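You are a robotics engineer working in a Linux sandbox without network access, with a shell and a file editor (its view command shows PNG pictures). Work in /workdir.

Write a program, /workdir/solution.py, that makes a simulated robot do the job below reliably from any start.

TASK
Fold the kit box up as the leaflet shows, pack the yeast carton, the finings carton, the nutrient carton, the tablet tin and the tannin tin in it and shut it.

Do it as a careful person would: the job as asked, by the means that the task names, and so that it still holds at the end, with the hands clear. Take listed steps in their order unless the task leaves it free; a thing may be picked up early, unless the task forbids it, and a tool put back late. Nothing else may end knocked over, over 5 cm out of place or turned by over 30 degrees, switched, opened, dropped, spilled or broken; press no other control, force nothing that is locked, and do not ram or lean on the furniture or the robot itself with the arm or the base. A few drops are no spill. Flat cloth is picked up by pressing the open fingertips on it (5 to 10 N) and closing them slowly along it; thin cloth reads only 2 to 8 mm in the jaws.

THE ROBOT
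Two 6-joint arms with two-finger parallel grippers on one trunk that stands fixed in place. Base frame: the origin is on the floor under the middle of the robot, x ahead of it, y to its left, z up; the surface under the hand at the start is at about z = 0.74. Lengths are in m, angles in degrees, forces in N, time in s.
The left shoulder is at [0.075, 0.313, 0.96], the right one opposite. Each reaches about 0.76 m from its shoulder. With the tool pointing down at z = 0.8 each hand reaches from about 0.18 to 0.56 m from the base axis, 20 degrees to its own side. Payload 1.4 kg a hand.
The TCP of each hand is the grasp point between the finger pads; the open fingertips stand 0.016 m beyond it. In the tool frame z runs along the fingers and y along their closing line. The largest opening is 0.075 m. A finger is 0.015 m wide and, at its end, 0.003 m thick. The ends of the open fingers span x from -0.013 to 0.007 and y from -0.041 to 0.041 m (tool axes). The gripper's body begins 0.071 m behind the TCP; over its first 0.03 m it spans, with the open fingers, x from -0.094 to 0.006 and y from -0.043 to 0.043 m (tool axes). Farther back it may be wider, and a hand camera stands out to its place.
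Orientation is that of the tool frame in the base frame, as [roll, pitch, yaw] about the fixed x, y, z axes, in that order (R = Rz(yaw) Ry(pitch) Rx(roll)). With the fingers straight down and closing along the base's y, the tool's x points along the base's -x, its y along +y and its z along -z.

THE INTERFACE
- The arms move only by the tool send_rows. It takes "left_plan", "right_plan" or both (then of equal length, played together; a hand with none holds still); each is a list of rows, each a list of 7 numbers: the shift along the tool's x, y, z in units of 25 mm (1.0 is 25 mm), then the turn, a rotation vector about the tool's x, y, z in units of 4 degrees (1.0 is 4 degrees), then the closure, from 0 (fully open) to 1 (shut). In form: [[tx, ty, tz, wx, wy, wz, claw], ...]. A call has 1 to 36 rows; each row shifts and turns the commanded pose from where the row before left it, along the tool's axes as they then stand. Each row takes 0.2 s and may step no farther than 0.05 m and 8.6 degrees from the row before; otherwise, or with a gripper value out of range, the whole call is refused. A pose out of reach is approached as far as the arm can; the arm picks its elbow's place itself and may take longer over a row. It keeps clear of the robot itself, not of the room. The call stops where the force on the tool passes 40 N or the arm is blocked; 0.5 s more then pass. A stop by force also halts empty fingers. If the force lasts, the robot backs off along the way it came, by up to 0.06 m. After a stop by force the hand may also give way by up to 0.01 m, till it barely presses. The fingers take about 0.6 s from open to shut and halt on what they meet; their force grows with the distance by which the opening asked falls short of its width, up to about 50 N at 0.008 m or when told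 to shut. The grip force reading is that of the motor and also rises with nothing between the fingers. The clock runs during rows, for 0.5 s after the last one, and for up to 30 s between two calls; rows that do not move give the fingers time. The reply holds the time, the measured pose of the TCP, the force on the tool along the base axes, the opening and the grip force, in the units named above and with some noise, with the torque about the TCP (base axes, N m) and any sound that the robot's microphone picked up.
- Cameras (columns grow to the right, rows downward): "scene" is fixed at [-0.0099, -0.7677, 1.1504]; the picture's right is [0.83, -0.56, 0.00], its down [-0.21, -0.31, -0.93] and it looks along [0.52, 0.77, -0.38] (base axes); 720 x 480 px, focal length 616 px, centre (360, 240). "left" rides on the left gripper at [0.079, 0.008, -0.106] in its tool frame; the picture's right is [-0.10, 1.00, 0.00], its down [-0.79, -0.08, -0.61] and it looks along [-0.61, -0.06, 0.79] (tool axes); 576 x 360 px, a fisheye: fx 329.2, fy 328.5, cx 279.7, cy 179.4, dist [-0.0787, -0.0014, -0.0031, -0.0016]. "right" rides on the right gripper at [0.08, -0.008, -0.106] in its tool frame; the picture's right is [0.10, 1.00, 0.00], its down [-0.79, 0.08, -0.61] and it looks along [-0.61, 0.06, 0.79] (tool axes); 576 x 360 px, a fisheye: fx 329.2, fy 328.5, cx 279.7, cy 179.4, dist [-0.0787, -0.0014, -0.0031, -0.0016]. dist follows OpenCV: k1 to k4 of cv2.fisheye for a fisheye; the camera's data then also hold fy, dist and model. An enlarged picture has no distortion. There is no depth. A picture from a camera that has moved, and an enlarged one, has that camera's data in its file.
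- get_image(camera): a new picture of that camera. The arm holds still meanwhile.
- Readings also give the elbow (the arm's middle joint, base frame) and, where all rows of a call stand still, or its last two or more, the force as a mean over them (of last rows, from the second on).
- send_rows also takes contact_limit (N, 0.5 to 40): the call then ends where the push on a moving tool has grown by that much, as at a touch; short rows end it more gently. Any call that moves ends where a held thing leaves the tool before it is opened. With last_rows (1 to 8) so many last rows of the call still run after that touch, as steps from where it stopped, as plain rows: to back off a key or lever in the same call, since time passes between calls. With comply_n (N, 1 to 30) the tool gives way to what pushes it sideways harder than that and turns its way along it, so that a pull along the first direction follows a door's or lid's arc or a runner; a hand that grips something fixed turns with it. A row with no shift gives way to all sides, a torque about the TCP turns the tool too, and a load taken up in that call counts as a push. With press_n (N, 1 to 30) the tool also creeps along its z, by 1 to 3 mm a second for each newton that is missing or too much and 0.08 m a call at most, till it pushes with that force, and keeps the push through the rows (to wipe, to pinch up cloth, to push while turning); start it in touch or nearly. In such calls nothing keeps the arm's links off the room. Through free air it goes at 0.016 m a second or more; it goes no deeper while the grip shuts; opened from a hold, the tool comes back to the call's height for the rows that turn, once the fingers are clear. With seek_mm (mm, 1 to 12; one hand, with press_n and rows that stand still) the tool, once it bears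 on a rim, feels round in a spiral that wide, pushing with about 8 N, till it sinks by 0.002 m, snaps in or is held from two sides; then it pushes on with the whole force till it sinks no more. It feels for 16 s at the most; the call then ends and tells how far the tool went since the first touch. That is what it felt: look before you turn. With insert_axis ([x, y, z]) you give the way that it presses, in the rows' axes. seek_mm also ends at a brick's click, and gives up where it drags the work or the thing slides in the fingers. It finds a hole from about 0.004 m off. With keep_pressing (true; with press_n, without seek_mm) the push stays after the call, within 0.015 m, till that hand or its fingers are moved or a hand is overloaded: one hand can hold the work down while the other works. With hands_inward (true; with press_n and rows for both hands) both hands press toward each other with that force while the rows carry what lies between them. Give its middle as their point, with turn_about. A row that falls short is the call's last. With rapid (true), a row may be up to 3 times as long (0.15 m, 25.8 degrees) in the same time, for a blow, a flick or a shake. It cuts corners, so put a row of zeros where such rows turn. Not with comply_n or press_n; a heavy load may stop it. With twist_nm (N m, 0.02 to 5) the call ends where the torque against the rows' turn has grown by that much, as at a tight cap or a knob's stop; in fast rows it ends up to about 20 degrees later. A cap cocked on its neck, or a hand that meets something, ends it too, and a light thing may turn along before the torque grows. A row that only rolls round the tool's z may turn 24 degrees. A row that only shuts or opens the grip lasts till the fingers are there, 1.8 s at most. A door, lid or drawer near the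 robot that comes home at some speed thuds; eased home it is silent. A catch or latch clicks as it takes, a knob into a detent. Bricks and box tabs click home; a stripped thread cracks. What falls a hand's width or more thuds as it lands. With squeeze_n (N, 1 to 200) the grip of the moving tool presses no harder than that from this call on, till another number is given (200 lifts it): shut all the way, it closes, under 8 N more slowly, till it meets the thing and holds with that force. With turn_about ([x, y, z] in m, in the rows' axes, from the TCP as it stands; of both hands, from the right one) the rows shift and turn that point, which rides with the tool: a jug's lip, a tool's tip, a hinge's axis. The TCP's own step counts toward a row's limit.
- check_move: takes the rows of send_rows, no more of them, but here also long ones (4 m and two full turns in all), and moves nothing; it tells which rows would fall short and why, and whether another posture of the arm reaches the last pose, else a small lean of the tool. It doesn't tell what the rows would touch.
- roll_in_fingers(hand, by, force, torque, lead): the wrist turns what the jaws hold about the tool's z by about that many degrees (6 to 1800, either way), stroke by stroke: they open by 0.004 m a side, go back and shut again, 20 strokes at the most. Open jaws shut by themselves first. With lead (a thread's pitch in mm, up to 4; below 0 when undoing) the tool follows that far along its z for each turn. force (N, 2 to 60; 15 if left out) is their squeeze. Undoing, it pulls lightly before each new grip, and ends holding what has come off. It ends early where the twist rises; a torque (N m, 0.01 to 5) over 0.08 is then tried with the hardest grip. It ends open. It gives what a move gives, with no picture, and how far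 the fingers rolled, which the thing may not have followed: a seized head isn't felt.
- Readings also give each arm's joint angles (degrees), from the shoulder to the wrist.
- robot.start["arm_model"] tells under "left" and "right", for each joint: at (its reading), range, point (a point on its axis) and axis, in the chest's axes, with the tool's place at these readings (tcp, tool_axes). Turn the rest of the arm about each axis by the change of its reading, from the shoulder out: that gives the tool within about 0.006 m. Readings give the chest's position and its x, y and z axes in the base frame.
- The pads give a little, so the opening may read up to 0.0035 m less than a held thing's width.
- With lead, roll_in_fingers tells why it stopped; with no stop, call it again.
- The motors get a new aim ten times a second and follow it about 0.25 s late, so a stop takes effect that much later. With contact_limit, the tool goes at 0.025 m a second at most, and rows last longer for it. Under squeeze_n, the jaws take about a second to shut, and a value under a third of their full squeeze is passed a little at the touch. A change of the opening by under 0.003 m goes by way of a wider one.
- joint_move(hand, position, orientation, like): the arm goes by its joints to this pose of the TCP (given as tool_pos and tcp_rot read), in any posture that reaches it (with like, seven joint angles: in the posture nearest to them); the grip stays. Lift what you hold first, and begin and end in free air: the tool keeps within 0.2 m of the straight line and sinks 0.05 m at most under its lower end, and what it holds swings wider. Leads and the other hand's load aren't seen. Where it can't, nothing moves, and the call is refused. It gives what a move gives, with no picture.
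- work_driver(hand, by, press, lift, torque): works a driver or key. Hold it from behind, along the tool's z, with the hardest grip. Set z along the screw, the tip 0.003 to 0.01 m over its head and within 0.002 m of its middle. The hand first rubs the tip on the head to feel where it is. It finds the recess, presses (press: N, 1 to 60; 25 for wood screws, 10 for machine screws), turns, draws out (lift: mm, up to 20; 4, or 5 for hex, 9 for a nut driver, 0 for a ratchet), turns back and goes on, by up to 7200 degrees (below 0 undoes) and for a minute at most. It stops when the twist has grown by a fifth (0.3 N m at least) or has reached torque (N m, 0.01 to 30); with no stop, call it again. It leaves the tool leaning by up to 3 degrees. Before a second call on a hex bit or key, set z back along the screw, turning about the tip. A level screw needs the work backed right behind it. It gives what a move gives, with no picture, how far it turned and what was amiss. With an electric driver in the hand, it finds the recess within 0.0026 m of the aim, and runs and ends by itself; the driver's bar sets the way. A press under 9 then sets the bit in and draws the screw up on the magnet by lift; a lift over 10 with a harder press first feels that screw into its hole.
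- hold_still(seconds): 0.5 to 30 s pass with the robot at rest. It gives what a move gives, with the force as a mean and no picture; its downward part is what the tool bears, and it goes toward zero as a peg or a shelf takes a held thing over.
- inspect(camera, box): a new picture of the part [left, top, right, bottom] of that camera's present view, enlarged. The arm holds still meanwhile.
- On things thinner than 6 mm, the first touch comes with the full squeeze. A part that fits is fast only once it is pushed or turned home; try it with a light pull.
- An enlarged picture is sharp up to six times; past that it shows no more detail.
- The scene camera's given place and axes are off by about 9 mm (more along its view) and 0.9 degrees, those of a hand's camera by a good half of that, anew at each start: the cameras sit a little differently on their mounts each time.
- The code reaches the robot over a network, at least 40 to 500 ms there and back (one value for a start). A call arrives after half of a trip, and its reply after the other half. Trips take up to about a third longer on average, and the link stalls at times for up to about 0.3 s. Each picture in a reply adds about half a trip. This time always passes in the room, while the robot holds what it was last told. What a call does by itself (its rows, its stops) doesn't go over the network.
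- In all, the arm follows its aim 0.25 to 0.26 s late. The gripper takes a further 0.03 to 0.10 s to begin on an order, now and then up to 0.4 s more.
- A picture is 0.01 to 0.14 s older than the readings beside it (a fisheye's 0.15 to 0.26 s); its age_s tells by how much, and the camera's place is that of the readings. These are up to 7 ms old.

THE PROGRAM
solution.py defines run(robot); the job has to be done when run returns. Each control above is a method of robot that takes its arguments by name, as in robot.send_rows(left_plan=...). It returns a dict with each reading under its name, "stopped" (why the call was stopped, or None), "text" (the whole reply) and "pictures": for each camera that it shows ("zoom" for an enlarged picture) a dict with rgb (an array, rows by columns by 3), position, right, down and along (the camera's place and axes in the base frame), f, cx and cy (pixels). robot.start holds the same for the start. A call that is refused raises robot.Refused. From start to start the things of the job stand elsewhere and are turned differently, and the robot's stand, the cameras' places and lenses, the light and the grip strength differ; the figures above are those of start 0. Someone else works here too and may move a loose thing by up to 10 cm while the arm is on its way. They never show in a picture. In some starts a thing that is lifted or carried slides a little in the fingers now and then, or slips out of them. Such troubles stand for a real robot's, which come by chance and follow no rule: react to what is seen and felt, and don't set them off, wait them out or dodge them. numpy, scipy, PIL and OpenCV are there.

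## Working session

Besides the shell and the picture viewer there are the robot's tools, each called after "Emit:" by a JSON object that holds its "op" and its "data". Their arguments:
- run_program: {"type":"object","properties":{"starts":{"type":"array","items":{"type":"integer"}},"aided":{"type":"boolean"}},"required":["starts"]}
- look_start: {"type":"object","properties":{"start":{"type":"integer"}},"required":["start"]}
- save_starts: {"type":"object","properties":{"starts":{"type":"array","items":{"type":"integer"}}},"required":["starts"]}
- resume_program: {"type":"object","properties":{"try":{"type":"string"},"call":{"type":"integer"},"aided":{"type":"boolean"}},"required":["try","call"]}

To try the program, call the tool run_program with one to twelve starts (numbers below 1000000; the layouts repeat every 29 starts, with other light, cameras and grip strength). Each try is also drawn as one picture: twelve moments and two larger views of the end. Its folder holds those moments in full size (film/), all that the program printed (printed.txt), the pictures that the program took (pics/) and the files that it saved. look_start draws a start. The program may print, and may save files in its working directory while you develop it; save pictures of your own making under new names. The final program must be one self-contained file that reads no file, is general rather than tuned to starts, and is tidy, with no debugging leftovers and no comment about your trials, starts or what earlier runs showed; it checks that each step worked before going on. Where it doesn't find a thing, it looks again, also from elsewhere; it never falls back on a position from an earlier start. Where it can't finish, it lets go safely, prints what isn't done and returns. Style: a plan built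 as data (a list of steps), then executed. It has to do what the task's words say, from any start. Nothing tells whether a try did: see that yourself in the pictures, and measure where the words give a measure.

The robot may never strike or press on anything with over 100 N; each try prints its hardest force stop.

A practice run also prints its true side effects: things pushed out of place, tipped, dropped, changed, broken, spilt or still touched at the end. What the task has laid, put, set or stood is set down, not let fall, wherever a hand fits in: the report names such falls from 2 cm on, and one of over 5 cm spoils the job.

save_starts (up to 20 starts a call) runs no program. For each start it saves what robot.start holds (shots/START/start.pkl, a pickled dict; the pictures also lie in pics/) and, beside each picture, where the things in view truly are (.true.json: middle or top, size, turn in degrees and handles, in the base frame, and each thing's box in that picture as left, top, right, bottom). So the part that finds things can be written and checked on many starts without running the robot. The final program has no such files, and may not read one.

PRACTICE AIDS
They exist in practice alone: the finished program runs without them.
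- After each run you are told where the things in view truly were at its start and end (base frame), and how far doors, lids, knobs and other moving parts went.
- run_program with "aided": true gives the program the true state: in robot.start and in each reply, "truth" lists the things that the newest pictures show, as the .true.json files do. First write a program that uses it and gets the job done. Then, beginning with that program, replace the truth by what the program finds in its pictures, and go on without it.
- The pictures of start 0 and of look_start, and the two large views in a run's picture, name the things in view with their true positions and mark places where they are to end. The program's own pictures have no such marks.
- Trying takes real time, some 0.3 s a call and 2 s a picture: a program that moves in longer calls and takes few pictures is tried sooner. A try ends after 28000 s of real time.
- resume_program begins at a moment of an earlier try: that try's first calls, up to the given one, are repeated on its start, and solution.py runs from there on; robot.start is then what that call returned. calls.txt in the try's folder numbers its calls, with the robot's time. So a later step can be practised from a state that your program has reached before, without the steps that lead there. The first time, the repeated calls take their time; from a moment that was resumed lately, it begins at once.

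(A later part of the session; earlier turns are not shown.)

```bash
cd /workdir; ls dev; ls runs | tail -5; cat dev/exp25.py
```

```text
an1.py
an10.py
an11.py
an12.py
an13.py
an14.py
an15.py
an16.py
an17.py
an18.py
an2.py
an3.py
an4.py
an5.py
an6.py
an7.py
an8.py
an9.py
arms.py
build.sh
cam0.py
ck.sh
data.py
dbg.py
exp1.py
exp10.py
exp11.py
exp12.py
exp13.py
exp14.py
exp15.py
exp16.py
exp17.py
exp18.py
exp19.py
exp2.py
exp20.py
exp21.py
exp22.py
exp23.py
exp24.py
exp25.py
exp3.py
exp4.py
exp5.py
exp6.py
exp7.py
exp8.py
exp9.py
flat0.py
fold0.py
kin.py
lib.py
mkck.py
mock.py
model.py
mont.py
pinch0.py
pinch1.py
room.py
state.py
state_cal12.py
steps.py
steps_v1.py
steps_v2.py
steps_v3.py
survey.py
t1.py
t2.py
t3.py
t4.py
t5.py
t_find.py
tr.sh
vision.py
044_start12
045_start12
046_start12
047_start12
048_start12
def run(robot):
    robot=Log(robot); mv,box=robot.restore(); job=Aided(robot,mv,box); job.true_room(.19); robot.sync()
    w=job.left; front=Front(box,0.020,1)
    def way(h,L,press,pitch,ask=0.0,o=0.009,u=0.0015):
        y=front.way((u,h),0,o,(L,-press),ask=ask); t=pose(position=(0,0,TIP))
        y.tool=y.tool@t@pose(turn([0,1,0],-pitch))@inv(t); return y
    h=front.measure(w)[1]
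    print(way(h,0,0,12).tool[:3,2]@box.frame()[:3,:3], way(h,0,0,12).tool[:3,0]@box.frame()[:3,:3])
    mv.follow(w,[way(h,0,10,p) for p in (3,6,9,12)],rest=2,squeeze_n=22)
    for press,L in ((20,2),(26,4),(30,5),(33,5),(36,5)):
        h=front.measure(w)[1]
        if mv.heard or h<0.008: break
        s=mv.follow(w,[way(h,L,press-3,12),way(h,L,press,12)],rest=3)
        print(np.linalg.norm(w.chain.forward(w.aim)[:3,3]-w.chain.forward(w.read)[:3,3]))
        if s: break
    robot.get_image(camera='right')
    h=front.measure(w)[1]
    mv.follow(w,[way(h,0,0,12)],rest=2)
    robot.get_image(camera='right')
    robot.save()
```

Emit:
{"op": "resume_program", "data": {"try": "047_start12", "call": 422, "aided": true}}

```text
start 12: the program ran to its end; ended at 945 s after 9 calls; force stops 0; side effects: kit box is still touched; kit box front is still touched; kit box inner is still touched; picture: runs/049_start12/film.png
truly, at the start (base frame, m): kit box middle [0.392, -0.08, 0.741], turned 173.0 degrees; yeast carton middle [0.502, 0.306, 0.754], turned -12.0 degrees; kit box inside top [0.392, -0.082, 0.743], turned 173.0 degrees; finings carton middle [0.528, 0.227, 0.755], turned -12.0 degrees; nutrient carton middle [0.472, 0.165, 0.755], turned -12.0 degrees; tablet tin middle [0.594, 0.287, 0.755], turned -12.0 degrees; tannin tin middle [0.564, 0.146, 0.755], turned -12.0 degrees; kit box right side middle [0.267, -0.064, 0.741], turned to 0.0 degrees (shut 90.0, open 0.0); kit box right front ear middle [0.281, 0.042, 0.741], turned to -0.0 degrees (shut 90.0, open 0.0); kit box right back ear middle [0.254, -0.169, 0.741], turned to 0.0 degrees (shut 90.0, open 0.0); kit box front wall middle [0.406, 0.025, 0.741], turned to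 -0.0 degrees (shut 90.0, open 0.0); kit box wall top middle [0.409, 0.053, 0.741], turned to -0.0 degrees (shut 90.0, open 0.0); kit box inner wall middle [0.413, 0.08, 0.741], turned to -0.0 degrees (shut 90.0, open 0.0); kit box back wall middle [0.379, -0.186, 0.741], turned to -0.0 degrees (shut 90.0, open 0.0); kit box right lid wing middle [0.251, -0.274, 0.741], turned to 0.0 degrees (shut 90.0, open 0.0); kit box left side middle [0.518, -0.096, 0.741], turned to 0.0 degrees (shut 90.0, open 0.0)
truly, at the end (base frame, m): kit box middle [0.375, -0.196, 0.741], turned -166.0 degrees; yeast carton middle [0.502, 0.306, 0.754], turned -12.0 degrees; kit box inside top [0.375, -0.198, 0.743], turned -166.0 degrees; finings carton middle [0.528, 0.227, 0.755], turned -12.0 degrees; nutrient carton middle [0.472, 0.165, 0.755], turned -12.0 degrees; tablet tin middle [0.594, 0.287, 0.755], turned -12.0 degrees; tannin tin middle [0.564, 0.146, 0.755], turned -12.0 degrees; kit box wall top middle [0.356, -0.12, 0.792], turned to 59.5 degrees (shut 90.0, open 0.0); kit box inner wall middle [0.357, -0.123, 0.77], turned to 119.4 degrees (shut 90.0, open 0.0); kit box front wall middle [0.355, -0.117, 0.766], turned to 90.5 degrees (shut 90.0, open 0.0); kit box right front ear middle [0.285, -0.138, 0.767], turned to 90.0 degrees (shut 90.0, open 0.0); kit box back wall middle [0.4, -0.299, 0.742], turned to 0.2 degrees (shut 90.0, open 0.0); kit box right back ear middle [0.322, -0.3, 0.767], turned to 68.6 degrees (shut 90.0, open 0.0); kit box right side middle [0.275, -0.221, 0.766], turned to 87.9 degrees (shut 90.0, open 0.0); kit box left front ear middle [0.427, -0.102, 0.767], turned to 90.0 degrees (shut 90.0, open 0.0); kit box left back ear middle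 [0.469, -0.261, 0.767], turned to 74.0 degrees (shut 90.0, open 0.0)
truly, parts that move: kit box right side turns from 90 (shut) to 0 (open) degrees: 0 at the start, 0 to 87.9 on the way, 87.9 at the end; kit box right front ear turns from 90 (shut) to 0 (open) degrees: -0 at the start, -0 to 104.1 on the way, 90 at the end; kit box right back ear turns from 90 (shut) to 0 (open) degrees: 0 at the start, 0 to 68.7 on the way, 68.6 at the end; kit box front wall turns from 90 (shut) to 0 (open) degrees: -0 at the start, -1 to 93.7 on the way, 90.5 at the end; kit box wall top turns from 90 (shut) to 0 (open) degrees: -0 at the start, -1.5 to 59.5 on the way, 59.5 at the end; kit box inner wall turns from 90 (shut) to 0 (open) degrees: -0 at the start, -0 to 125.8 on the way, 119.4 at the end; kit box back wall turns from 90 (shut) to 0 (open) degrees: -0 at the start, -1.2 to 0.2 on the way, 0.2 at the end; kit box right lid wing turns from 90 (shut) to 0 (open) degrees: 0 at the start, 0 to 0.1 on the way, 0.1 at the end
[-0.2 -0.  -1. ] [ 1.   0.  -0.2]
0.10637109716809635
0.10751441790665352
0.10892599878029421
0.10899247187780792
0.10987888693142017
```

```bash
cd /workdir/dev; wc -l *.py | grep -E "kin|model|vision|arms|room|survey|steps.py|dbg|exp23"; cat tr.sh build.sh
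```

```text
   251 arms.py
   109 dbg.py
    19 exp23.py
   151 kin.py
    79 model.py
   100 room.py
   595 steps.py
   128 survey.py
   211 vision.py
#!/bin/bash
# tr.sh run from to : compact trace
d=$(ls -d /workdir/runs/$1* | head -1)
awk -v a=${2:-0} -v b=${3:-99999} '{ if ($1!="#") n=$1+0; if (n>=a && n<=b && ($0 ~ /STOP|=|\[/ || ($2!="travel" && $2!="trim" && $2!="locate"))) print }' $d/trace.txt | sed 's/ stroke//; s/-0\([,)]\)/0\1/g; s/,74[0-9],/,/' | cut -c1-${4:-150}
#!/bin/bash
# usage: build.sh [extra files]  -> ../solution.py and lib.py
cd /workdir/dev
cat kin.py model.py vision.py arms.py room.py $(ls track.py goods.py survey.py steps.py 2>/dev/null) > lib.py
[ $# -gt 0 ] && cat lib.py "$@" > ../solution.py && python3 -m py_compile ../solution.py
exit 0
```

```bash
cd /workdir/dev; ./tr.sh 049 0 9999 260; ls ../runs/049_start12/pics
```

```text
423 run L(19,-76,33) m(-1,3,-3) z(-11,0) F(-2,4,8) o8.6 g20 box=375,-196,-166,0 side+=88 fe+=90 be+=69 front=90 top=56 inner=121 side-=79 be-=74 fe-=90
424 run L(19,-78,33) m(-1,0,1) z(-11,0) F(-1,3,21) o8.6 g20
425 run L(19,-79,33) m(-1,0,0) z(-12,0) F(0,3,21) o8.6 g20 top=58
426 run L(18,-79,33) m(-2,0,0) z(-12,0) F(-1,5,23) o8.6 g20 inner=120
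427 run L(18,-79,33) m(-2,0,0) z(-12,0) F(-1,4,22) o8.6 g20
428 run L(19,-79,33) m(-1,0,0) z(-12,0) F(0,3,22) o8.6 g20
429 run get_image
430 run L(19,-76,33) m(-1,2,0) z(-12,0) F(-1,0,5) o8.6 g20
431 run get_image
489_right.json
489_right.png
491_right.json
491_right.png
```

```bash
cd /workdir/dev; cat steps.py
```

```text
# ---------------------------------------------------------------- ways of the hands at the box
def lifted(way, height):
    return Way(pose(position=height * UP) @ way.tool, way.opening)


class Crease:
    """A crease in cross-section: the inner fingertip pins the parent panel, the outer one works the flap.

    pin is that fingertip's distance from the crease, tilt the hand's lean toward the parent.
    """

    def __init__(self, box, name, along, camera_side):
        self.frame, self.pin, self.level = box.frame(), 0.01, 0.0
        self.out = np.array([*PANELS[name][2], 0.0])
        across = np.abs(self.out[[1, 0, 2]])
        self.point = np.array([*PANELS[name][1], 0.0]) * np.abs(self.out) + along * across
        self.camera_side = camera_side * across

    def way(self, tilt, span, press=0.0, share=1.0, lift=0.0, pull=0.0, ask=None):
        """The hand with its jaws span apart; share of the press lies on the inner fingertip."""
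        t = np.radians(tilt)
        closing, pointing = np.cos(t) * self.out + np.sin(t) * UP, np.sin(t) * self.out - np.cos(t) * UP
        tool = hand(self.point - self.pin * self.out + (CARD + self.level + lift) * UP + (span / 2 + 0.003) * closing,
                    pointing, self.camera_side)
        bearing = -np.sign(tool[:3, 1] @ closing) * (span / 2 + 0.002) * (2 * share - 1)
        return Way(self.frame @ tool, span if ask is None else ask,
                   self.frame[:3, :3] @ (-press * UP - pull * self.out), [0, bearing, TIP])

    def sweeping(self, length, fold, lean):
        """Tilt and span at which the outer finger holds a raised flap at this angle."""
        angle = np.radians(fold)
        tilts = np.radians(np.linspace(0, lean, 50))
        t = tilts[max(0, np.sum(length * np.sin(angle - tilts) - self.pin * np.sin(tilts) > 0.011) - 1)]
        radius = min(length, self.pin * np.sin(t) / np.sin(angle - t)) if angle - t > np.pi / 2 else length
        return np.degrees(t), self.pin * np.cos(t) + radius * np.cos(angle - t) - 0.0015

    def measure(self, arm):
        """Pin, height and tilt that the hand has now."""
        tool = inv(self.frame) @ arm.tool()
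        closing = tool[:3, 1] * np.sign(tool[:3, 1] @ self.out)
        corner = apply(tool, [0, 0, TIP]) - (arm.opening / 2 + 0.003) * closing
        return (self.point - corner) @ self.out, corner[2] - CARD, np.degrees(np.arcsin(closing[2]))


def hold_ways(box, point, away, lean, camera_side):
    """Shut fingertips on a point of the flat card, the hand leaning the way given (box frame)."""
    pointing = -np.sin(np.radians(lean)) * away - np.cos(np.radians(lean)) * UP
    way = Way(box.frame() @ hand([*point, CARD + 0.002], pointing, camera_side * np.cross(away, UP)), 0.0)
    return [lifted(way, 0.05), way]


def ear_ways(box, name, camera_side, turns, lean, brief=False):
    """An open hand comes down over a standing ear and its outer finger sweeps the ear in.

    The hand turns with the ear between the two angles in turns, and leans along the box's y by lean.
    """
    side, opening = PANELS[name][0], 0.034
    outward, onward = np.array([*PANELS[side][2], 0.0]), np.array([*PANELS[name][2], 0.0])
    wall = about(*crease(side), min(box.angles[side] + 2, 87))
    slant = turn([-1, 0, 0], lean) @ turn(np.cross(UP, outward), 3)

    def way(fold, off=0.0, push=0.0, lift=0.0):
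        yaw = slant @ turn(np.cross(outward, onward), np.clip(fold, *turns))
        tool = hand(np.zeros(3), yaw @ -UP, camera_side * yaw @ onward)
        finger = hand_points(tool, opening)
        radius, height = np.interp(fold, [0, 50, 125], [0.043, 0.038, 0.05]), np.interp(fold, [0, 50, 125], [0.016, 0.021, 0.015])
        finger = finger[(finger @ yaw @ UP < 0.033) & (finger @ yaw @ outward > 0)]
        frame = wall @ about(*crease(name), fold)
        normal, radial = frame[:3, 2], frame[:3, :3] @ onward
        ahead = finger @ normal
        weight = np.exp((ahead - ahead.max()) / 0.004)
        aim = apply(frame, outward * 0.126 + onward * (EAR_Y + radius))
        tip = np.linalg.solve([normal, radial, UP], [aim @ normal - ahead.max() - off,
                                                     (aim - weight @ finger / weight.sum()) @ radial, height + lift])
        return Way(box.frame() @ pose(position=tip) @ tool, opening, box.frame()[:3, :3] @ normal * push)
    start = box.angles[name]
    if brief:
        return [way(start, 0.015, lift=0.05), way(start, 0.015), way(45), way(90), way(128), way(54, lift=0.05)]
    return ([way(start, 0.015, lift=0.05), way(start, 0.015), way(start, 0.005)]
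            + [way(fold, 0.0, np.interp(fold - start, [0, 50], [0.5, 1.5])) for fold in np.linspace(start + 3, 127, 16)]
            + [way(127, 0.0, 1.5)] * 2
            + [way(fold, lift=lift) for fold, lift in ((110, 0.0), (92, 0.0), (74, 0.0), (58, 0.0), (54, 0.025), (54, 0.055))])


def wall_grip(box, name, along, camera_side, lean):
    """The way to hold a standing side wall from above."""
    outward = np.array([*PANELS[name][2], 0.0])
    tool = hand(outward * 0.124 + [0, along, CARD / 2], turn(UP, lean) @ -outward, [0, camera_side, 0])
    return Way(box.panel(name) @ tool, 0.03)


class Front:
    """The front wall in cross-section: u runs outward from its crease, z up from it.

    The outer fingertip bears on the wall at radius; push is a learnt outward force on top of the expected one.
    """
    LEAN, STEEP, OPEN, STRADDLE = 45, 58, 0.066, 0.031

    def __init__(self, box, along, camera_side):
        self.frame, self.along, self.camera_side = box.frame(), along, camera_side
        self.radius, self.push = 0.037, 0.0

    def way(self, tip, lean, opening, force=(0, 0), ask=None):
        """The hand, leaning outward, with the end of its outer finger's pad at tip (u, z)."""
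        t = np.radians(lean)
        u, z = np.array(tip) - opening / 2 * np.array([np.cos(t), -np.sin(t)])
        tool = hand([self.along, -END_Y - u, z + CARD / 2], [0, np.sin(t), -np.cos(t)], [self.camera_side, 0, 0])
        return Way(self.frame @ tool, opening if ask is None else ask, self.frame[:3, :3] @ [0, -force[0], force[1]])

    def pad(self, arm):
        """Points (u, z) along the outer finger's pad, from its end."""
        tool = inv(self.frame) @ arm.tool()
        pad = apply(tool, [[0, -np.sign(tool[1, 1]) * arm.opening / 2, TIP - s] for s in np.arange(0, 0.04, 0.001)])
        return -END_Y - pad[:, 1], pad[:, 2] - CARD / 2

    def measure(self, arm):
        """The angle at which the outer finger holds the wall, and its tip's radius."""
        u, z = self.pad(arm)
        radius = np.hypot(u, z)
        return np.degrees(np.arctan2(z, u) + CARD / 2 / radius)[radius < max(0.056, radius[0] + 1e-6)].max(), radius[0]

    def prising(self, angle, fold, bear=1.0, off=(0, 0)):
        """The outer fingertip, low on the standing inner wall, has lifted the front wall by this angle."""
        tip = (0.0555 + 0.0145 * heading(fold) - CARD / 2 * heading(fold + 90)) * heading(angle) + complex(*off)
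        force = bear * (4.5 - self.push) * heading(angle + 118)
        return self.way((tip.real, tip.imag), self.LEAN, self.OPEN, (force.real, force.imag))

    def raising(self, angle, rest, lean=LEAN):
        """The outer finger, under the wall's far edge, holds it at this angle."""
        tip = self.radius * heading(angle) if angle + lean > 90 else 0.056 * heading(angle) - (0.056 - self.radius) * heading(90 - lean)
        tip -= CARD / 2 * heading(angle + 90)
        force = 0.19 * np.clip((angle - rest) / 30, 0, 1) / np.interp(angle, [42, 50], [0.056, self.radius])
        force = (force - self.push) * heading(angle + 90)
        return self.way((tip.real, max(tip.imag, 0.0065)), lean, self.OPEN, (force.real, force.imag))

    def nearing(self, rest):
        way = self.raising(rest, rest)
        return [Way(pose(position=self.frame[:3, :3] @ [0, -back, rise]) @ way.tool, way.opening)
                for back, rise in ((0.04, 0.075), (0.028, 0.02), (0.014, 0.0))]

    def rolling(self, lean, depth=0.0, press=0.0):
        """The hand straightens about its outer fingertip, so that the inner one rolls the inner wall in."""
        height = self.radius - depth
        force = np.interp(lean, [6, 20, 45], [0, -1, -4]) + self.push, np.interp(lean, [6, 20, 50], [-10, -7, 0]) - press
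        return self.way((CARD / 2 + height * np.sin(np.radians(90 - UPRIGHT)), height), lean,
                        np.interp(lean, [12, 30, self.STEEP], [self.STRADDLE, 0.035, 0.043]), force)


def heading(degrees):
    return np.exp(1j * np.radians(degrees))


UPRIGHT = 85     # the front wall is kept short of upright, or it would wedge the ears and the side walls
# name: its width, the places along its crease to work at, the farthest that it is bent
FLAPS = {'side+': (0.0485, (0.0, -0.025, 0.025), 140), 'side-': (0.0485, (0.0, -0.025, 0.025), 140),
         'wing+': (0.04, (0.222, 0.205), 140), 'wing-': (0.04, (0.222, 0.205), 140),
         'flap': (0.04, (0.0, -0.03, 0.03), 140), 'inner': (0.0478, (0.0,), 100)}


# ---------------------------------------------------------------- the work
GOOD = 0.15      # ease beyond this is of no use


class Option:
    """One way for an arm to do a piece of work, as a few of its poses."""

    def __init__(self, arm, ways, box, touch=(), cost=0.0, **how):
        self.arm, self.ways, self.cost, self.how = arm, ways, cost, how
        self.cap = GOOD
        self.keep_off(panel_slabs(box, touch))

    def keep_off(self, slabs):
        points = Room.postures(self.arm, self.ways)[1]
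        self.cap = min([self.cap] + [10 * (slab.distance(points) - GIRTH).min() + 0.02 for slab in slabs])

    def rate(self, room, motions=np.eye(4)[None]):
        return np.minimum(room.ease(self.arm, self.ways, motions), self.cap) - self.cost


class Job:
    def __init__(self, robot, mover, box):
        self.robot, self.mover, self.box, self.room = robot, mover, box, Room()
        self.left, self.right = mover.arms['left'], mover.arms['right']
        self.arms = (self.right, self.left)

    # ---- getting about
    def other(self, arm):
        return self.right if arm is self.left else self.left

    def cloud(self, arm):
        return self.room.postures(arm, [Way(arm.tool(), arm.opening)])[1]

    def travel(self, arm, way):
        """Up, over and down to a way in free air, by the lowest route that is clear."""
        mover, here, other = self.mover, self.mover.here(arm), self.cloud(self.other(arm))
        slabs, routes = panel_slabs(self.box), []
        for clear in (0.05, 0.085, 0.12, 0.16, 0.2, 0.24):
            ends = [lifted(w, max(0.0, self.box.table + clear - hand_points(w.tool, w.opening)[:, 2].min())) for w in (here, way)]
            first, last = (arm.solve(w.tool, seed_for(arm, w.tool))[0] for w in ends)
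            route = [Way(arm.chain.forward(first + (last - first) * s), way.opening) for s in np.linspace(0.04, 0.96, 16)]
            points = self.room.postures(arm, route)[1]
            ease = min([0.1, self.room.ease(arm, route)[0] + 0.03, self.room.apart(points, other),
                        10 * (points[..., 2].min() - self.box.table - 0.02)]
                       + [10 * (slab.distance(points) - GIRTH).min() - 0.08 for slab in slabs])
            routes.append((ease - 0.3 * clear, first, last))
            if ease > 0.06:
                break
        _, first, last = max(routes, key=lambda route: route[0])
        if gap(here.tool, arm.chain.forward(first))[0] > 0.003:
            mover.line(arm, Way(arm.chain.forward(first), here.opening), free=True)
        mover.swing(arm, last, way.opening)
        if gap(way.tool, arm.chain.forward(last))[0] > 0.002:
            mover.line(arm, way, 0.012, free=True)

    def park(self, arm):
        """Draw the arm up and aside."""
        way = Way(hand([0.29, 0.5 if arm is self.left else -0.52, self.box.table + 0.18], -UP, [-1, 0, 0]), arm.asked)
        if gap(way.tool, arm.tool())[0] > 0.03:
            self.travel(arm, way)

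    def make_way(self, option):
        """Park the other arm if it is in this option's way."""
        other = self.other(option.arm)
        if self.room.apart(self.room.postures(option.arm, option.ways)[1], self.cloud(other)) < 0.7:
            self.park(other)

    def best(self, options):
        return max(options, key=lambda option: option.rate(self.room)[0])

    def best_pair(self, holds, works):
        """The hold and the work, for one arm each, that go best together."""
        rates = {option: option.rate(self.room)[0] for option in holds + works}
        clouds = {option: self.room.postures(option.arm, option.ways[-1:] if option in holds else option.ways)[1] for option in rates}
        best = (-np.inf, None, None)
        for hold, work in sorted(((h, w) for h in holds for w in works if h.arm is not w.arm), key=lambda p: -min(rates[p[0]], rates[p[1]])):
            least, both = min(rates[hold], rates[work]), 0.05 * (rates[hold] + rates[work])
            if least + both > best[0]:
                score = min(least, self.room.apart(clouds[hold], clouds[work]) - hold.cost - work.cost) + both
                best = max(best, (score, hold, work), key=lambda pair: pair[0])
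        return best

    # ---- moving the box to where the arms work well
    def motions(self):
        """Shifts and turns of the box that keep it on the free table, and what each costs."""
        centre, points = self.box.frame()[:3, 3], footprint(self.box)
        steps = np.array(list(itertools.product(np.arange(-0.14, 0.15, 0.02), np.arange(-0.12, 0.25, 0.03), range(-40, 41, 10))))
        turns = Rotation.from_euler('z', steps[:, 2:], degrees=True).as_matrix()
        motions = np.tile(np.eye(4), (len(steps), 1, 1))
        motions[:, :3, :3], motions[:, :3, 3] = turns, centre + steps * [1, 1, 0] - turns @ centre
        moved = points @ turns.transpose(0, 2, 1) + motions[:, None, :3, 3]
        now, end = self.room.margin(points).min(), self.room.margin(moved).min(1)
        fits = (end >= min(now, 0.015)) & (self.room.margin((moved + points) / 2).min(1) >= min(now, 0.01) - 0.005)
        length = np.linalg.norm(steps * [1, 1, 0.002], axis=1)
        cost = np.where(length > 1e-6, 0.03 + 0.2 * length, 0.0) + 2 * np.maximum(0, 0.035 - end)
        return motions[fits], cost[fits]

    def arrange(self, *choices):
        """Slide the box to where one of the choices goes best; each is a list of needs, each need a list of options."""
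        def rate(motions):
            return np.max([np.min([np.max([option.rate(self.room, motions) for option in need], 0) for need in needs], 0)
                           for needs in choices], 0)
        grips = [Option(arm, [lifted(way, 0.04), way], self.box, (name,), abs(lean) / 1000)
                 for name in ('side+', 'side-') if self.box.angles[name] > 50 for arm in self.arms
                 for way, lean in [(wall_grip(self.box, name, 0.0, side, lean), lean) for side in (1, -1) for lean in (0, -30, 30)]]
< truncated lines 267-331 >
...  arm.rebase(crease.way(tilt, wide))
        mover.follow(arm, [crease.way(tilt, wide, press, share)])
        crease.pin, ask = 0.003, reach - 0.007 if rest < 25 else reach - 0.01
        self.squeeze(arm, crease.way(tilt, reach - 0.002, press, share, pull=2 * flat, ask=ask), 20)
        while flat and arm.opening > reach + 0.001 and share > 0.2:
            share -= 0.16
            mover.follow(arm, [crease.way(tilt, reach - 0.002, press, share, ask=ask)], rest=3)
        crease.pin, span = crease.measure(arm)[0], arm.opening
        leaned = 0
        if not flat or span > reach - 0.0055:
            mover.follow(arm, [crease.way(tilt, span, press, 0.8, pull=2 * flat, ask=ask)]
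                         + [crease.way(tilt + t, span, press - t * (press - 10) / 50, 1, pull=2 * flat, ask=ask)
                            for t in np.linspace(2, lean + 3, 10)])
            leaned = lean
        crease.pin = crease.measure(arm)[0]
        while rest > 16 and arm.opening > 0.005:
            span, held, ask = arm.opening, ask, max(0.0, min(ask - 0.004, arm.opening - 0.012))
            crease.pin += 0.001
            tilts = np.linspace(leaned, min(lean, FLAPS[name][2] - np.degrees(np.arccos(ask / length))), 4)[1:]
            if tilts[-1] < leaned:
                mover.follow(arm, [crease.way(t, span, 9, ask=held) for t in tilts])
            leaned = tilts[-1]
            self.squeeze(arm, crease.way(leaned + 1, max(0.003, ask + 0.003), 9, ask=ask), 30)
            if arm.opening > span - 0.004:
                break
        shut = arm.opening < 0.006
        crease.pin, span = crease.measure(arm)[0], arm.opening
        back = -6 if shut else max(0.0, leaned - 22 - rest / 3)
        mover.follow(arm, [crease.way(t, span, 6, ask=ask) for t in np.linspace(leaned, back, 7)])
        crease.pin, wide = crease.measure(arm)[0], span + 0.024
        crease.pin += 0.008
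        mover.follow(arm, [crease.way(back, span + (wide - span) * s, lift=lift, ask=min(wide, FULL_OPENING))
                           for s, lift in ((0.4, 0.002), (1, 0.006), (1, 0.012))]
                     + [crease.way(back * (1 - s), wide, lift=0.012 + 0.036 * s, ask=min(wide, FULL_OPENING)) for s in (0.25, 0.5, 0.75, 1)])

    def overfold(self, arm, name, crease, lean):
        """Pin the parent panel well inside the crease and close the jaws, so that the flap goes far past upright."""
        mover, length, rest = self.mover, FLAPS[name][0], self.folded(name)
        crease.frame, crease.level, crease.pin = self.box.frame(), 0.0, 0.85 * length
        tilt = crease.sweeping(length, rest, lean)[0] - 8
        crease.pin = min(crease.pin, (0.072 - length * np.cos(np.radians(rest - tilt))) / np.cos(np.radians(tilt)))
        mover.line(arm, crease.way(0, FULL_OPENING, lift=0.06), free=True)
        mover.follow(arm, [crease.way(tilt * s, FULL_OPENING, lift=0.006 + 0.054 * (1 - s)) for s in np.linspace(0.15, 1, 7)], free=True)
        mover.follow(arm, [crease.way(tilt, FULL_OPENING, lift=0.002)] + [crease.way(tilt, FULL_OPENING, force) for force in (3, 8, 14)])
        crease.pin = crease.measure(arm)[0]
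        folds = np.linspace(rest + 5, 165, 9)
        ways = [crease.way(*crease.sweeping(length, fold, lean), np.interp(fold, [110, 150], [14, 24])) for fold in folds]
        mover.follow(arm, ways[:5], squeeze_n=25)
        self.squeeze(arm, ways[6], 25)
        self.squeeze(arm, ways[8], 25)
        crease.pin = crease.measure(arm)[0]
        mover.follow(arm, [crease.way(t, span, 5) for t, span in
                           [crease.sweeping(length, fold, lean) for fold in (135, 115, 95)] + [(25, FULL_OPENING), (15, FULL_OPENING)]]
                     + [crease.way(15 * (1 - s), FULL_OPENING, lift=0.06 * s) for s in (0.1, 0.25, 0.5, 0.75, 1)])

    def folded(self, name):
        return self.box.angles[name] + (self.box.angles['top'] if name == 'inner' else 0)

    def fold_flap(self, name, least=78):
        crease = None
        for attempt in range(14):
            if self.folded(name) > least:
                return True
            if self.arrange([self.flap_options(name)]) or crease is None or attempt % 3 == 0:
                option = self.best(self.flap_options(name))
                arm, crease = option.arm, option.how['crease']
                self.robot.say(name, arm.side, option.how['lean'], option.rate(self.room), crease.point * 1000, crease.camera_side)
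                self.make_way(option)
                self.travel(arm, option.ways[0])
                self.locate(arm)
            if self.folded(name) > 66:
                self.overfold(arm, name, crease, option.how['lean'])
                least -= 4
            else:
                self.stroke(arm, name, crease, option.how['lean'], attempt)
            self.locate(arm)
        return False

    # ---- work for two hands
    def own_side(self, arm):
        """The way along the box's y toward this arm's side."""
        return (1 if arm is self.left else -1) * np.sign(np.cos(self.box.place[2]))

    def hold_options(self, points, leans=(30, 45)):
        options = []
        for arm, point, lean, swing, side in itertools.product(self.arms, points, leans, (0, 35, -20), (1, -1)):
            away = turn(UP, swing if arm is self.left else -swing) @ [0, self.own_side(arm), 0]
            cost = lean / 5000 + 0.15 * (abs(point[1]) > END_Y)
            options.append(Option(arm, hold_ways(self.box, point, away, lean, side), self.box, cost=cost))
        return options

    def hold_down(self, hold, force, above=0.012):
        """Press the shut fingertips on the flat card."""
        def at(lift, press=0.0):
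            return Way(lifted(hold.ways[-1], lift).tool, 0.0, [0, 0, -press])
        arm = hold.arm
        self.make_way(hold)
        self.travel(arm, at(above))
        self.mover.follow(arm, [at(lift) for lift in np.arange(above - 0.006, 0.004, -0.006)] + [at(0.002), at(0, 3), at(0, 3), at(0, force / 2), at(0, force)], rest=2)
        if abs(arm.force[2] - force) > 3:
            self.mover.follow(arm, [at(0, 2 * force - arm.force[2])], rest=2)

    def let_up(self, arm):
        here = arm.tool()
        away = unit(UP - here[:3, 2])
        self.mover.follow(arm, [Way(pose(position=away * lift) @ here, arm.asked) for lift in (0.004, 0.012, 0.03, 0.05, 0.07)])

    def tipping_options(self, name):
        """Hold a flat side wall down, and lift the blank by the other one."""
        near = 'side+' if name == 'side-' else 'side-'
        point, axis = crease(name)
        motions = [self.box.frame() @ about(point, axis, -angle) @ inv(self.box.frame()) for angle in (0, 22, 43)]
        tipped = [Slab(motions[-1] @ slab.frame, slab.low, slab.high) for slab in panel_slabs(self.box, (name,), low=True)
                  if abs(slab.low[0] + slab.high[0]) < 0.1 or slab.low[0] * point[0] < 0]
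        holds = self.hold_options([(point[0] * 1.33, y) for y in (0, -0.03, 0.03)], (5, 25, 40))
        for hold in holds:
            hold.keep_off(tipped)
        lifts = []
        for arm, along, side, lean in itertools.product(self.arms, (0, -0.035, 0.035), (1, -1), (0, -30, 30)):
            way = wall_grip(self.box, near, along, side, lean)
            lifts.append(Option(arm, [lifted(way, 0.04)] + [Way(motion @ way.tool, 0.03) for motion in motions], self.box,
                                (near,), abs(lean) / 1000, motion=lambda angle: self.box.frame() @ about(point, axis, -angle) @ inv(self.box.frame())))
        return holds, lifts

    def tip_blank(self, name):
        mover = self.mover
        for _ in range(3):
            if self.box.angles[name] > 8:
                return True
            self.arrange(*[[[o for o in part if o.arm is owner] for part, owner in zip(self.tipping_options(name), pair)]
                           for pair in (self.arms, self.arms[::-1])])
            score, hold, lift = self.best_pair(*self.tipping_options(name))
            arm, way = lift.arm, lift.ways[1]
            self.robot.say('tip', arm.side, score, hold.rate(self.room), lift.rate(self.room))
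            self.hold_down(hold, 18)
            self.take_wall(lift)
            ways = [Way(lift.how['motion'](angle) @ way.tool, 0.0) for angle in np.linspace(0, 45, 16)]
            mover.follow(arm, ways[1:], rest=2)
            mover.follow(arm, ways[:6:-1])
            self.let_up(hold.arm)
            mover.follow(arm, ways[6::-1], rest=2)
            self.leave_wall(arm, way)
            self.locate(arm)
        return False

    def ear_options(self, name):
        options = []
        for arm, side, turns, lean in itertools.product(self.arms, (1, -1), ((0, 90), (25, 90), (0, 55), (25, 55)), (0, 20)):
            how = (side, turns, lean * self.own_side(arm))
            options.append(Option(arm, ear_ways(self.box, name, *how, True), self.box, (name, PANELS[name][0]),
                                  turns[0] / 1200 + (90 - turns[1]) / 2000 + lean / 1500, how=how))
        return options

    def turn_ear(self, name):
        """One hand holds the blank down, the other sweeps the ear in."""
        points = [(0, y) for y in (-0.165, -0.11, -0.055, -0.025, 0.0, 0.025, 0.055, 0.11, 0.17)]
        for _ in range(3):
            if self.box.angles[name] > 62:
                return True
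            self.arrange([self.ear_options(name)])
            score, hold, work = self.best_pair(self.hold_options(points), self.ear_options(name))
            arm = work.arm
            self.robot.say(name, arm.side, score, work.how['how'], apply(inv(self.box.frame()) @ hold.ways[-1].tool, [0, 0, TIP]) * 1000)
            self.hold_down(hold, 18)
            self.travel(arm, work.ways[0])
            self.locate(arm)
            ways = ear_ways(self.box, name, *work.how['how'])
            self.mover.line(arm, ways[1], 0.012, free=True)
            self.mover.follow(arm, ways[2:8])
            self.mover.follow(arm, ways[8:-6])
            self.mover.follow(arm, ways[-6:])
            self.let_up(hold.arm)
            self.locate(arm)
        return self.box.angles[name] > 58

    def front_holds(self):
        return [hold for hold in self.hold_options([(0, y) for y in (-0.015, 0.005, 0.025)])
                if self.own_side(hold.arm) > 0]

    def roll_options(self):
        options, rest, fold = [], max(20, self.box.angles['front']), self.folded('inner')
        for arm, side, along in itertools.product(self.arms, (1, -1), (0.0, -0.025, 0.025)):
            if self.own_side(arm) < 0:
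                front = Front(self.box, along, side)
                ways = front.nearing(rest)[::2] + [front.rolling(front.STEEP), front.rolling(30), front.rolling(2, 0.015)]
                if self.box.angles['front'] < 15:
                    ways = [front.prising(0, fold, off=(0.035, 0.07)), front.prising(0, fold, off=(0.03, 0))] + ways[1:]
                options.append(Option(arm, ways, self.box, ('inner', 'top', 'front', 'front ear+', 'front ear-'), abs(along), front=front))
        return options

    def prise_front(self, arm, front):
        """Break the front crease by lifting at the inner wall."""
        mover, fold = self.mover, self.folded('inner')
        for off in ((0.03, 0.01), (0.008, 0.0)):
            mover.line(arm, front.prising(0, fold, 0.0, off), 0.01, free=True)
        mover.follow(arm, [front.prising(0, fold, bear) for bear in (0, 0.4, 0.8)])
        angle = 0
        for goal in (18, 34, 48, 48):
            mover.follow(arm, [front.prising(a, fold) for a in np.linspace(angle, goal, 5)[1:]])
            angle, held = goal, front.measure(arm)[0] - 10
            front.push = np.clip(front.push + (held - goal) * 0.1, -5, 5)
            self.robot.say('   goal', goal, 'est', held, 'push', front.push)
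            if held > 46:
                break
        front.push = 0.0
        mover.follow(arm, [front.prising(a, fold, bear, (off, 0)) for a, bear, off in
                           ((42, 0.7, 0), (34, 0.4, 0), (27, 0.1, 0), (22, 0, 0.004), (20, 0, 0.012), (20, 0, 0.022))])

    def roll_front(self):
        mover = self.mover
        self.arrange([self.front_holds(), self.roll_options()])
        score, hold, work = self.best_pair(self.front_holds(), self.roll_options())
        worker, front = work.arm, work.how['front']
        self.robot.say('front', score, front.along, front.camera_side)
        self.hold_down(hold, 20)
        self.travel(worker, work.ways[0])
        self.locate(worker)
        if self.box.angles['front'] < 15:
            front.frame = self.box.frame()
            self.prise_front(worker, front)
            self.locate(worker)
        front.frame, rest = self.box.frame(), self.box.angles['front']

        def steer(goal):
            angle, radius = front.measure(worker)
            front.push = np.clip(front.push + (angle - goal) * 0.1, -5, 5)
            self.robot.say('   goal', goal, 'est', angle, 'r', radius * 1000, 'push', front.push)
            return angle, radius

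        def move(way):
            steps = between(mover.here(worker), way, 0.005, 4)
            mover.follow(worker, [Way(step.tool, opening, way.force) for step, opening in
                                  zip(steps + steps[-1:], [worker.asked] + [step.opening for step in steps])], squeeze_n=45)
        for way in front.nearing(rest)[1:]:
            mover.line(worker, way, 0.01, free=True)
        angle = rest
        for goal in [a for a in (48, 62, 74, UPRIGHT) if a > rest + 5]:
            mover.follow(worker, [front.raising(a, rest, np.interp(a, [50, 80], [front.LEAN, front.STEEP]))
                                  for a in np.linspace(angle, goal, int((goal - angle) / 4) + 2)[1:]])
            angle = goal
            steer(goal)
        for lean in (front.STEEP, 48, 38, 28, 17, 6):
            for _ in range(2):
                move(front.rolling(lean))
                if steer(UPRIGHT)[0] < UPRIGHT + 4:
                    break
        for press in (0, 4, 8, 12):
            move(front.rolling(5, front.radius - 0.02, press))
            if steer(UPRIGHT)[1] < 0.026:
                break
        self.robot.get_image(camera=hold.arm.side)
        height = front.measure(worker)[1]
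        for opening in (0.022, 0.014):
            self.squeeze(worker, front.way((0.002, height), 2, opening, (front.push / 3, -10)), 45)
        self.squeeze(worker, front.way((0.0015, height), 0, 0.009, (0, -10), ask=0.0), 45)
        self.robot.get_image(camera=hold.arm.side)
        if not mover.heard:
            self.squeeze(worker, front.way((0.0015, height), 0, 0.009, (0, -28), ask=0.0), 22)
        height = front.measure(worker)[1]
        mover.follow(worker, [front.way((0.0015, height), 0, 0.009, ask=0.0)], rest=2)
        mover.follow(worker, [front.way((0.010, height), 0, 0.026)], rest=4)
        self.robot.get_image(camera=hold.arm.side)
        mover.line(worker, front.way((0.010, 0.09), 0, 0.026), free=True)
        self.let_up(hold.arm)
        self.locate(worker)
```

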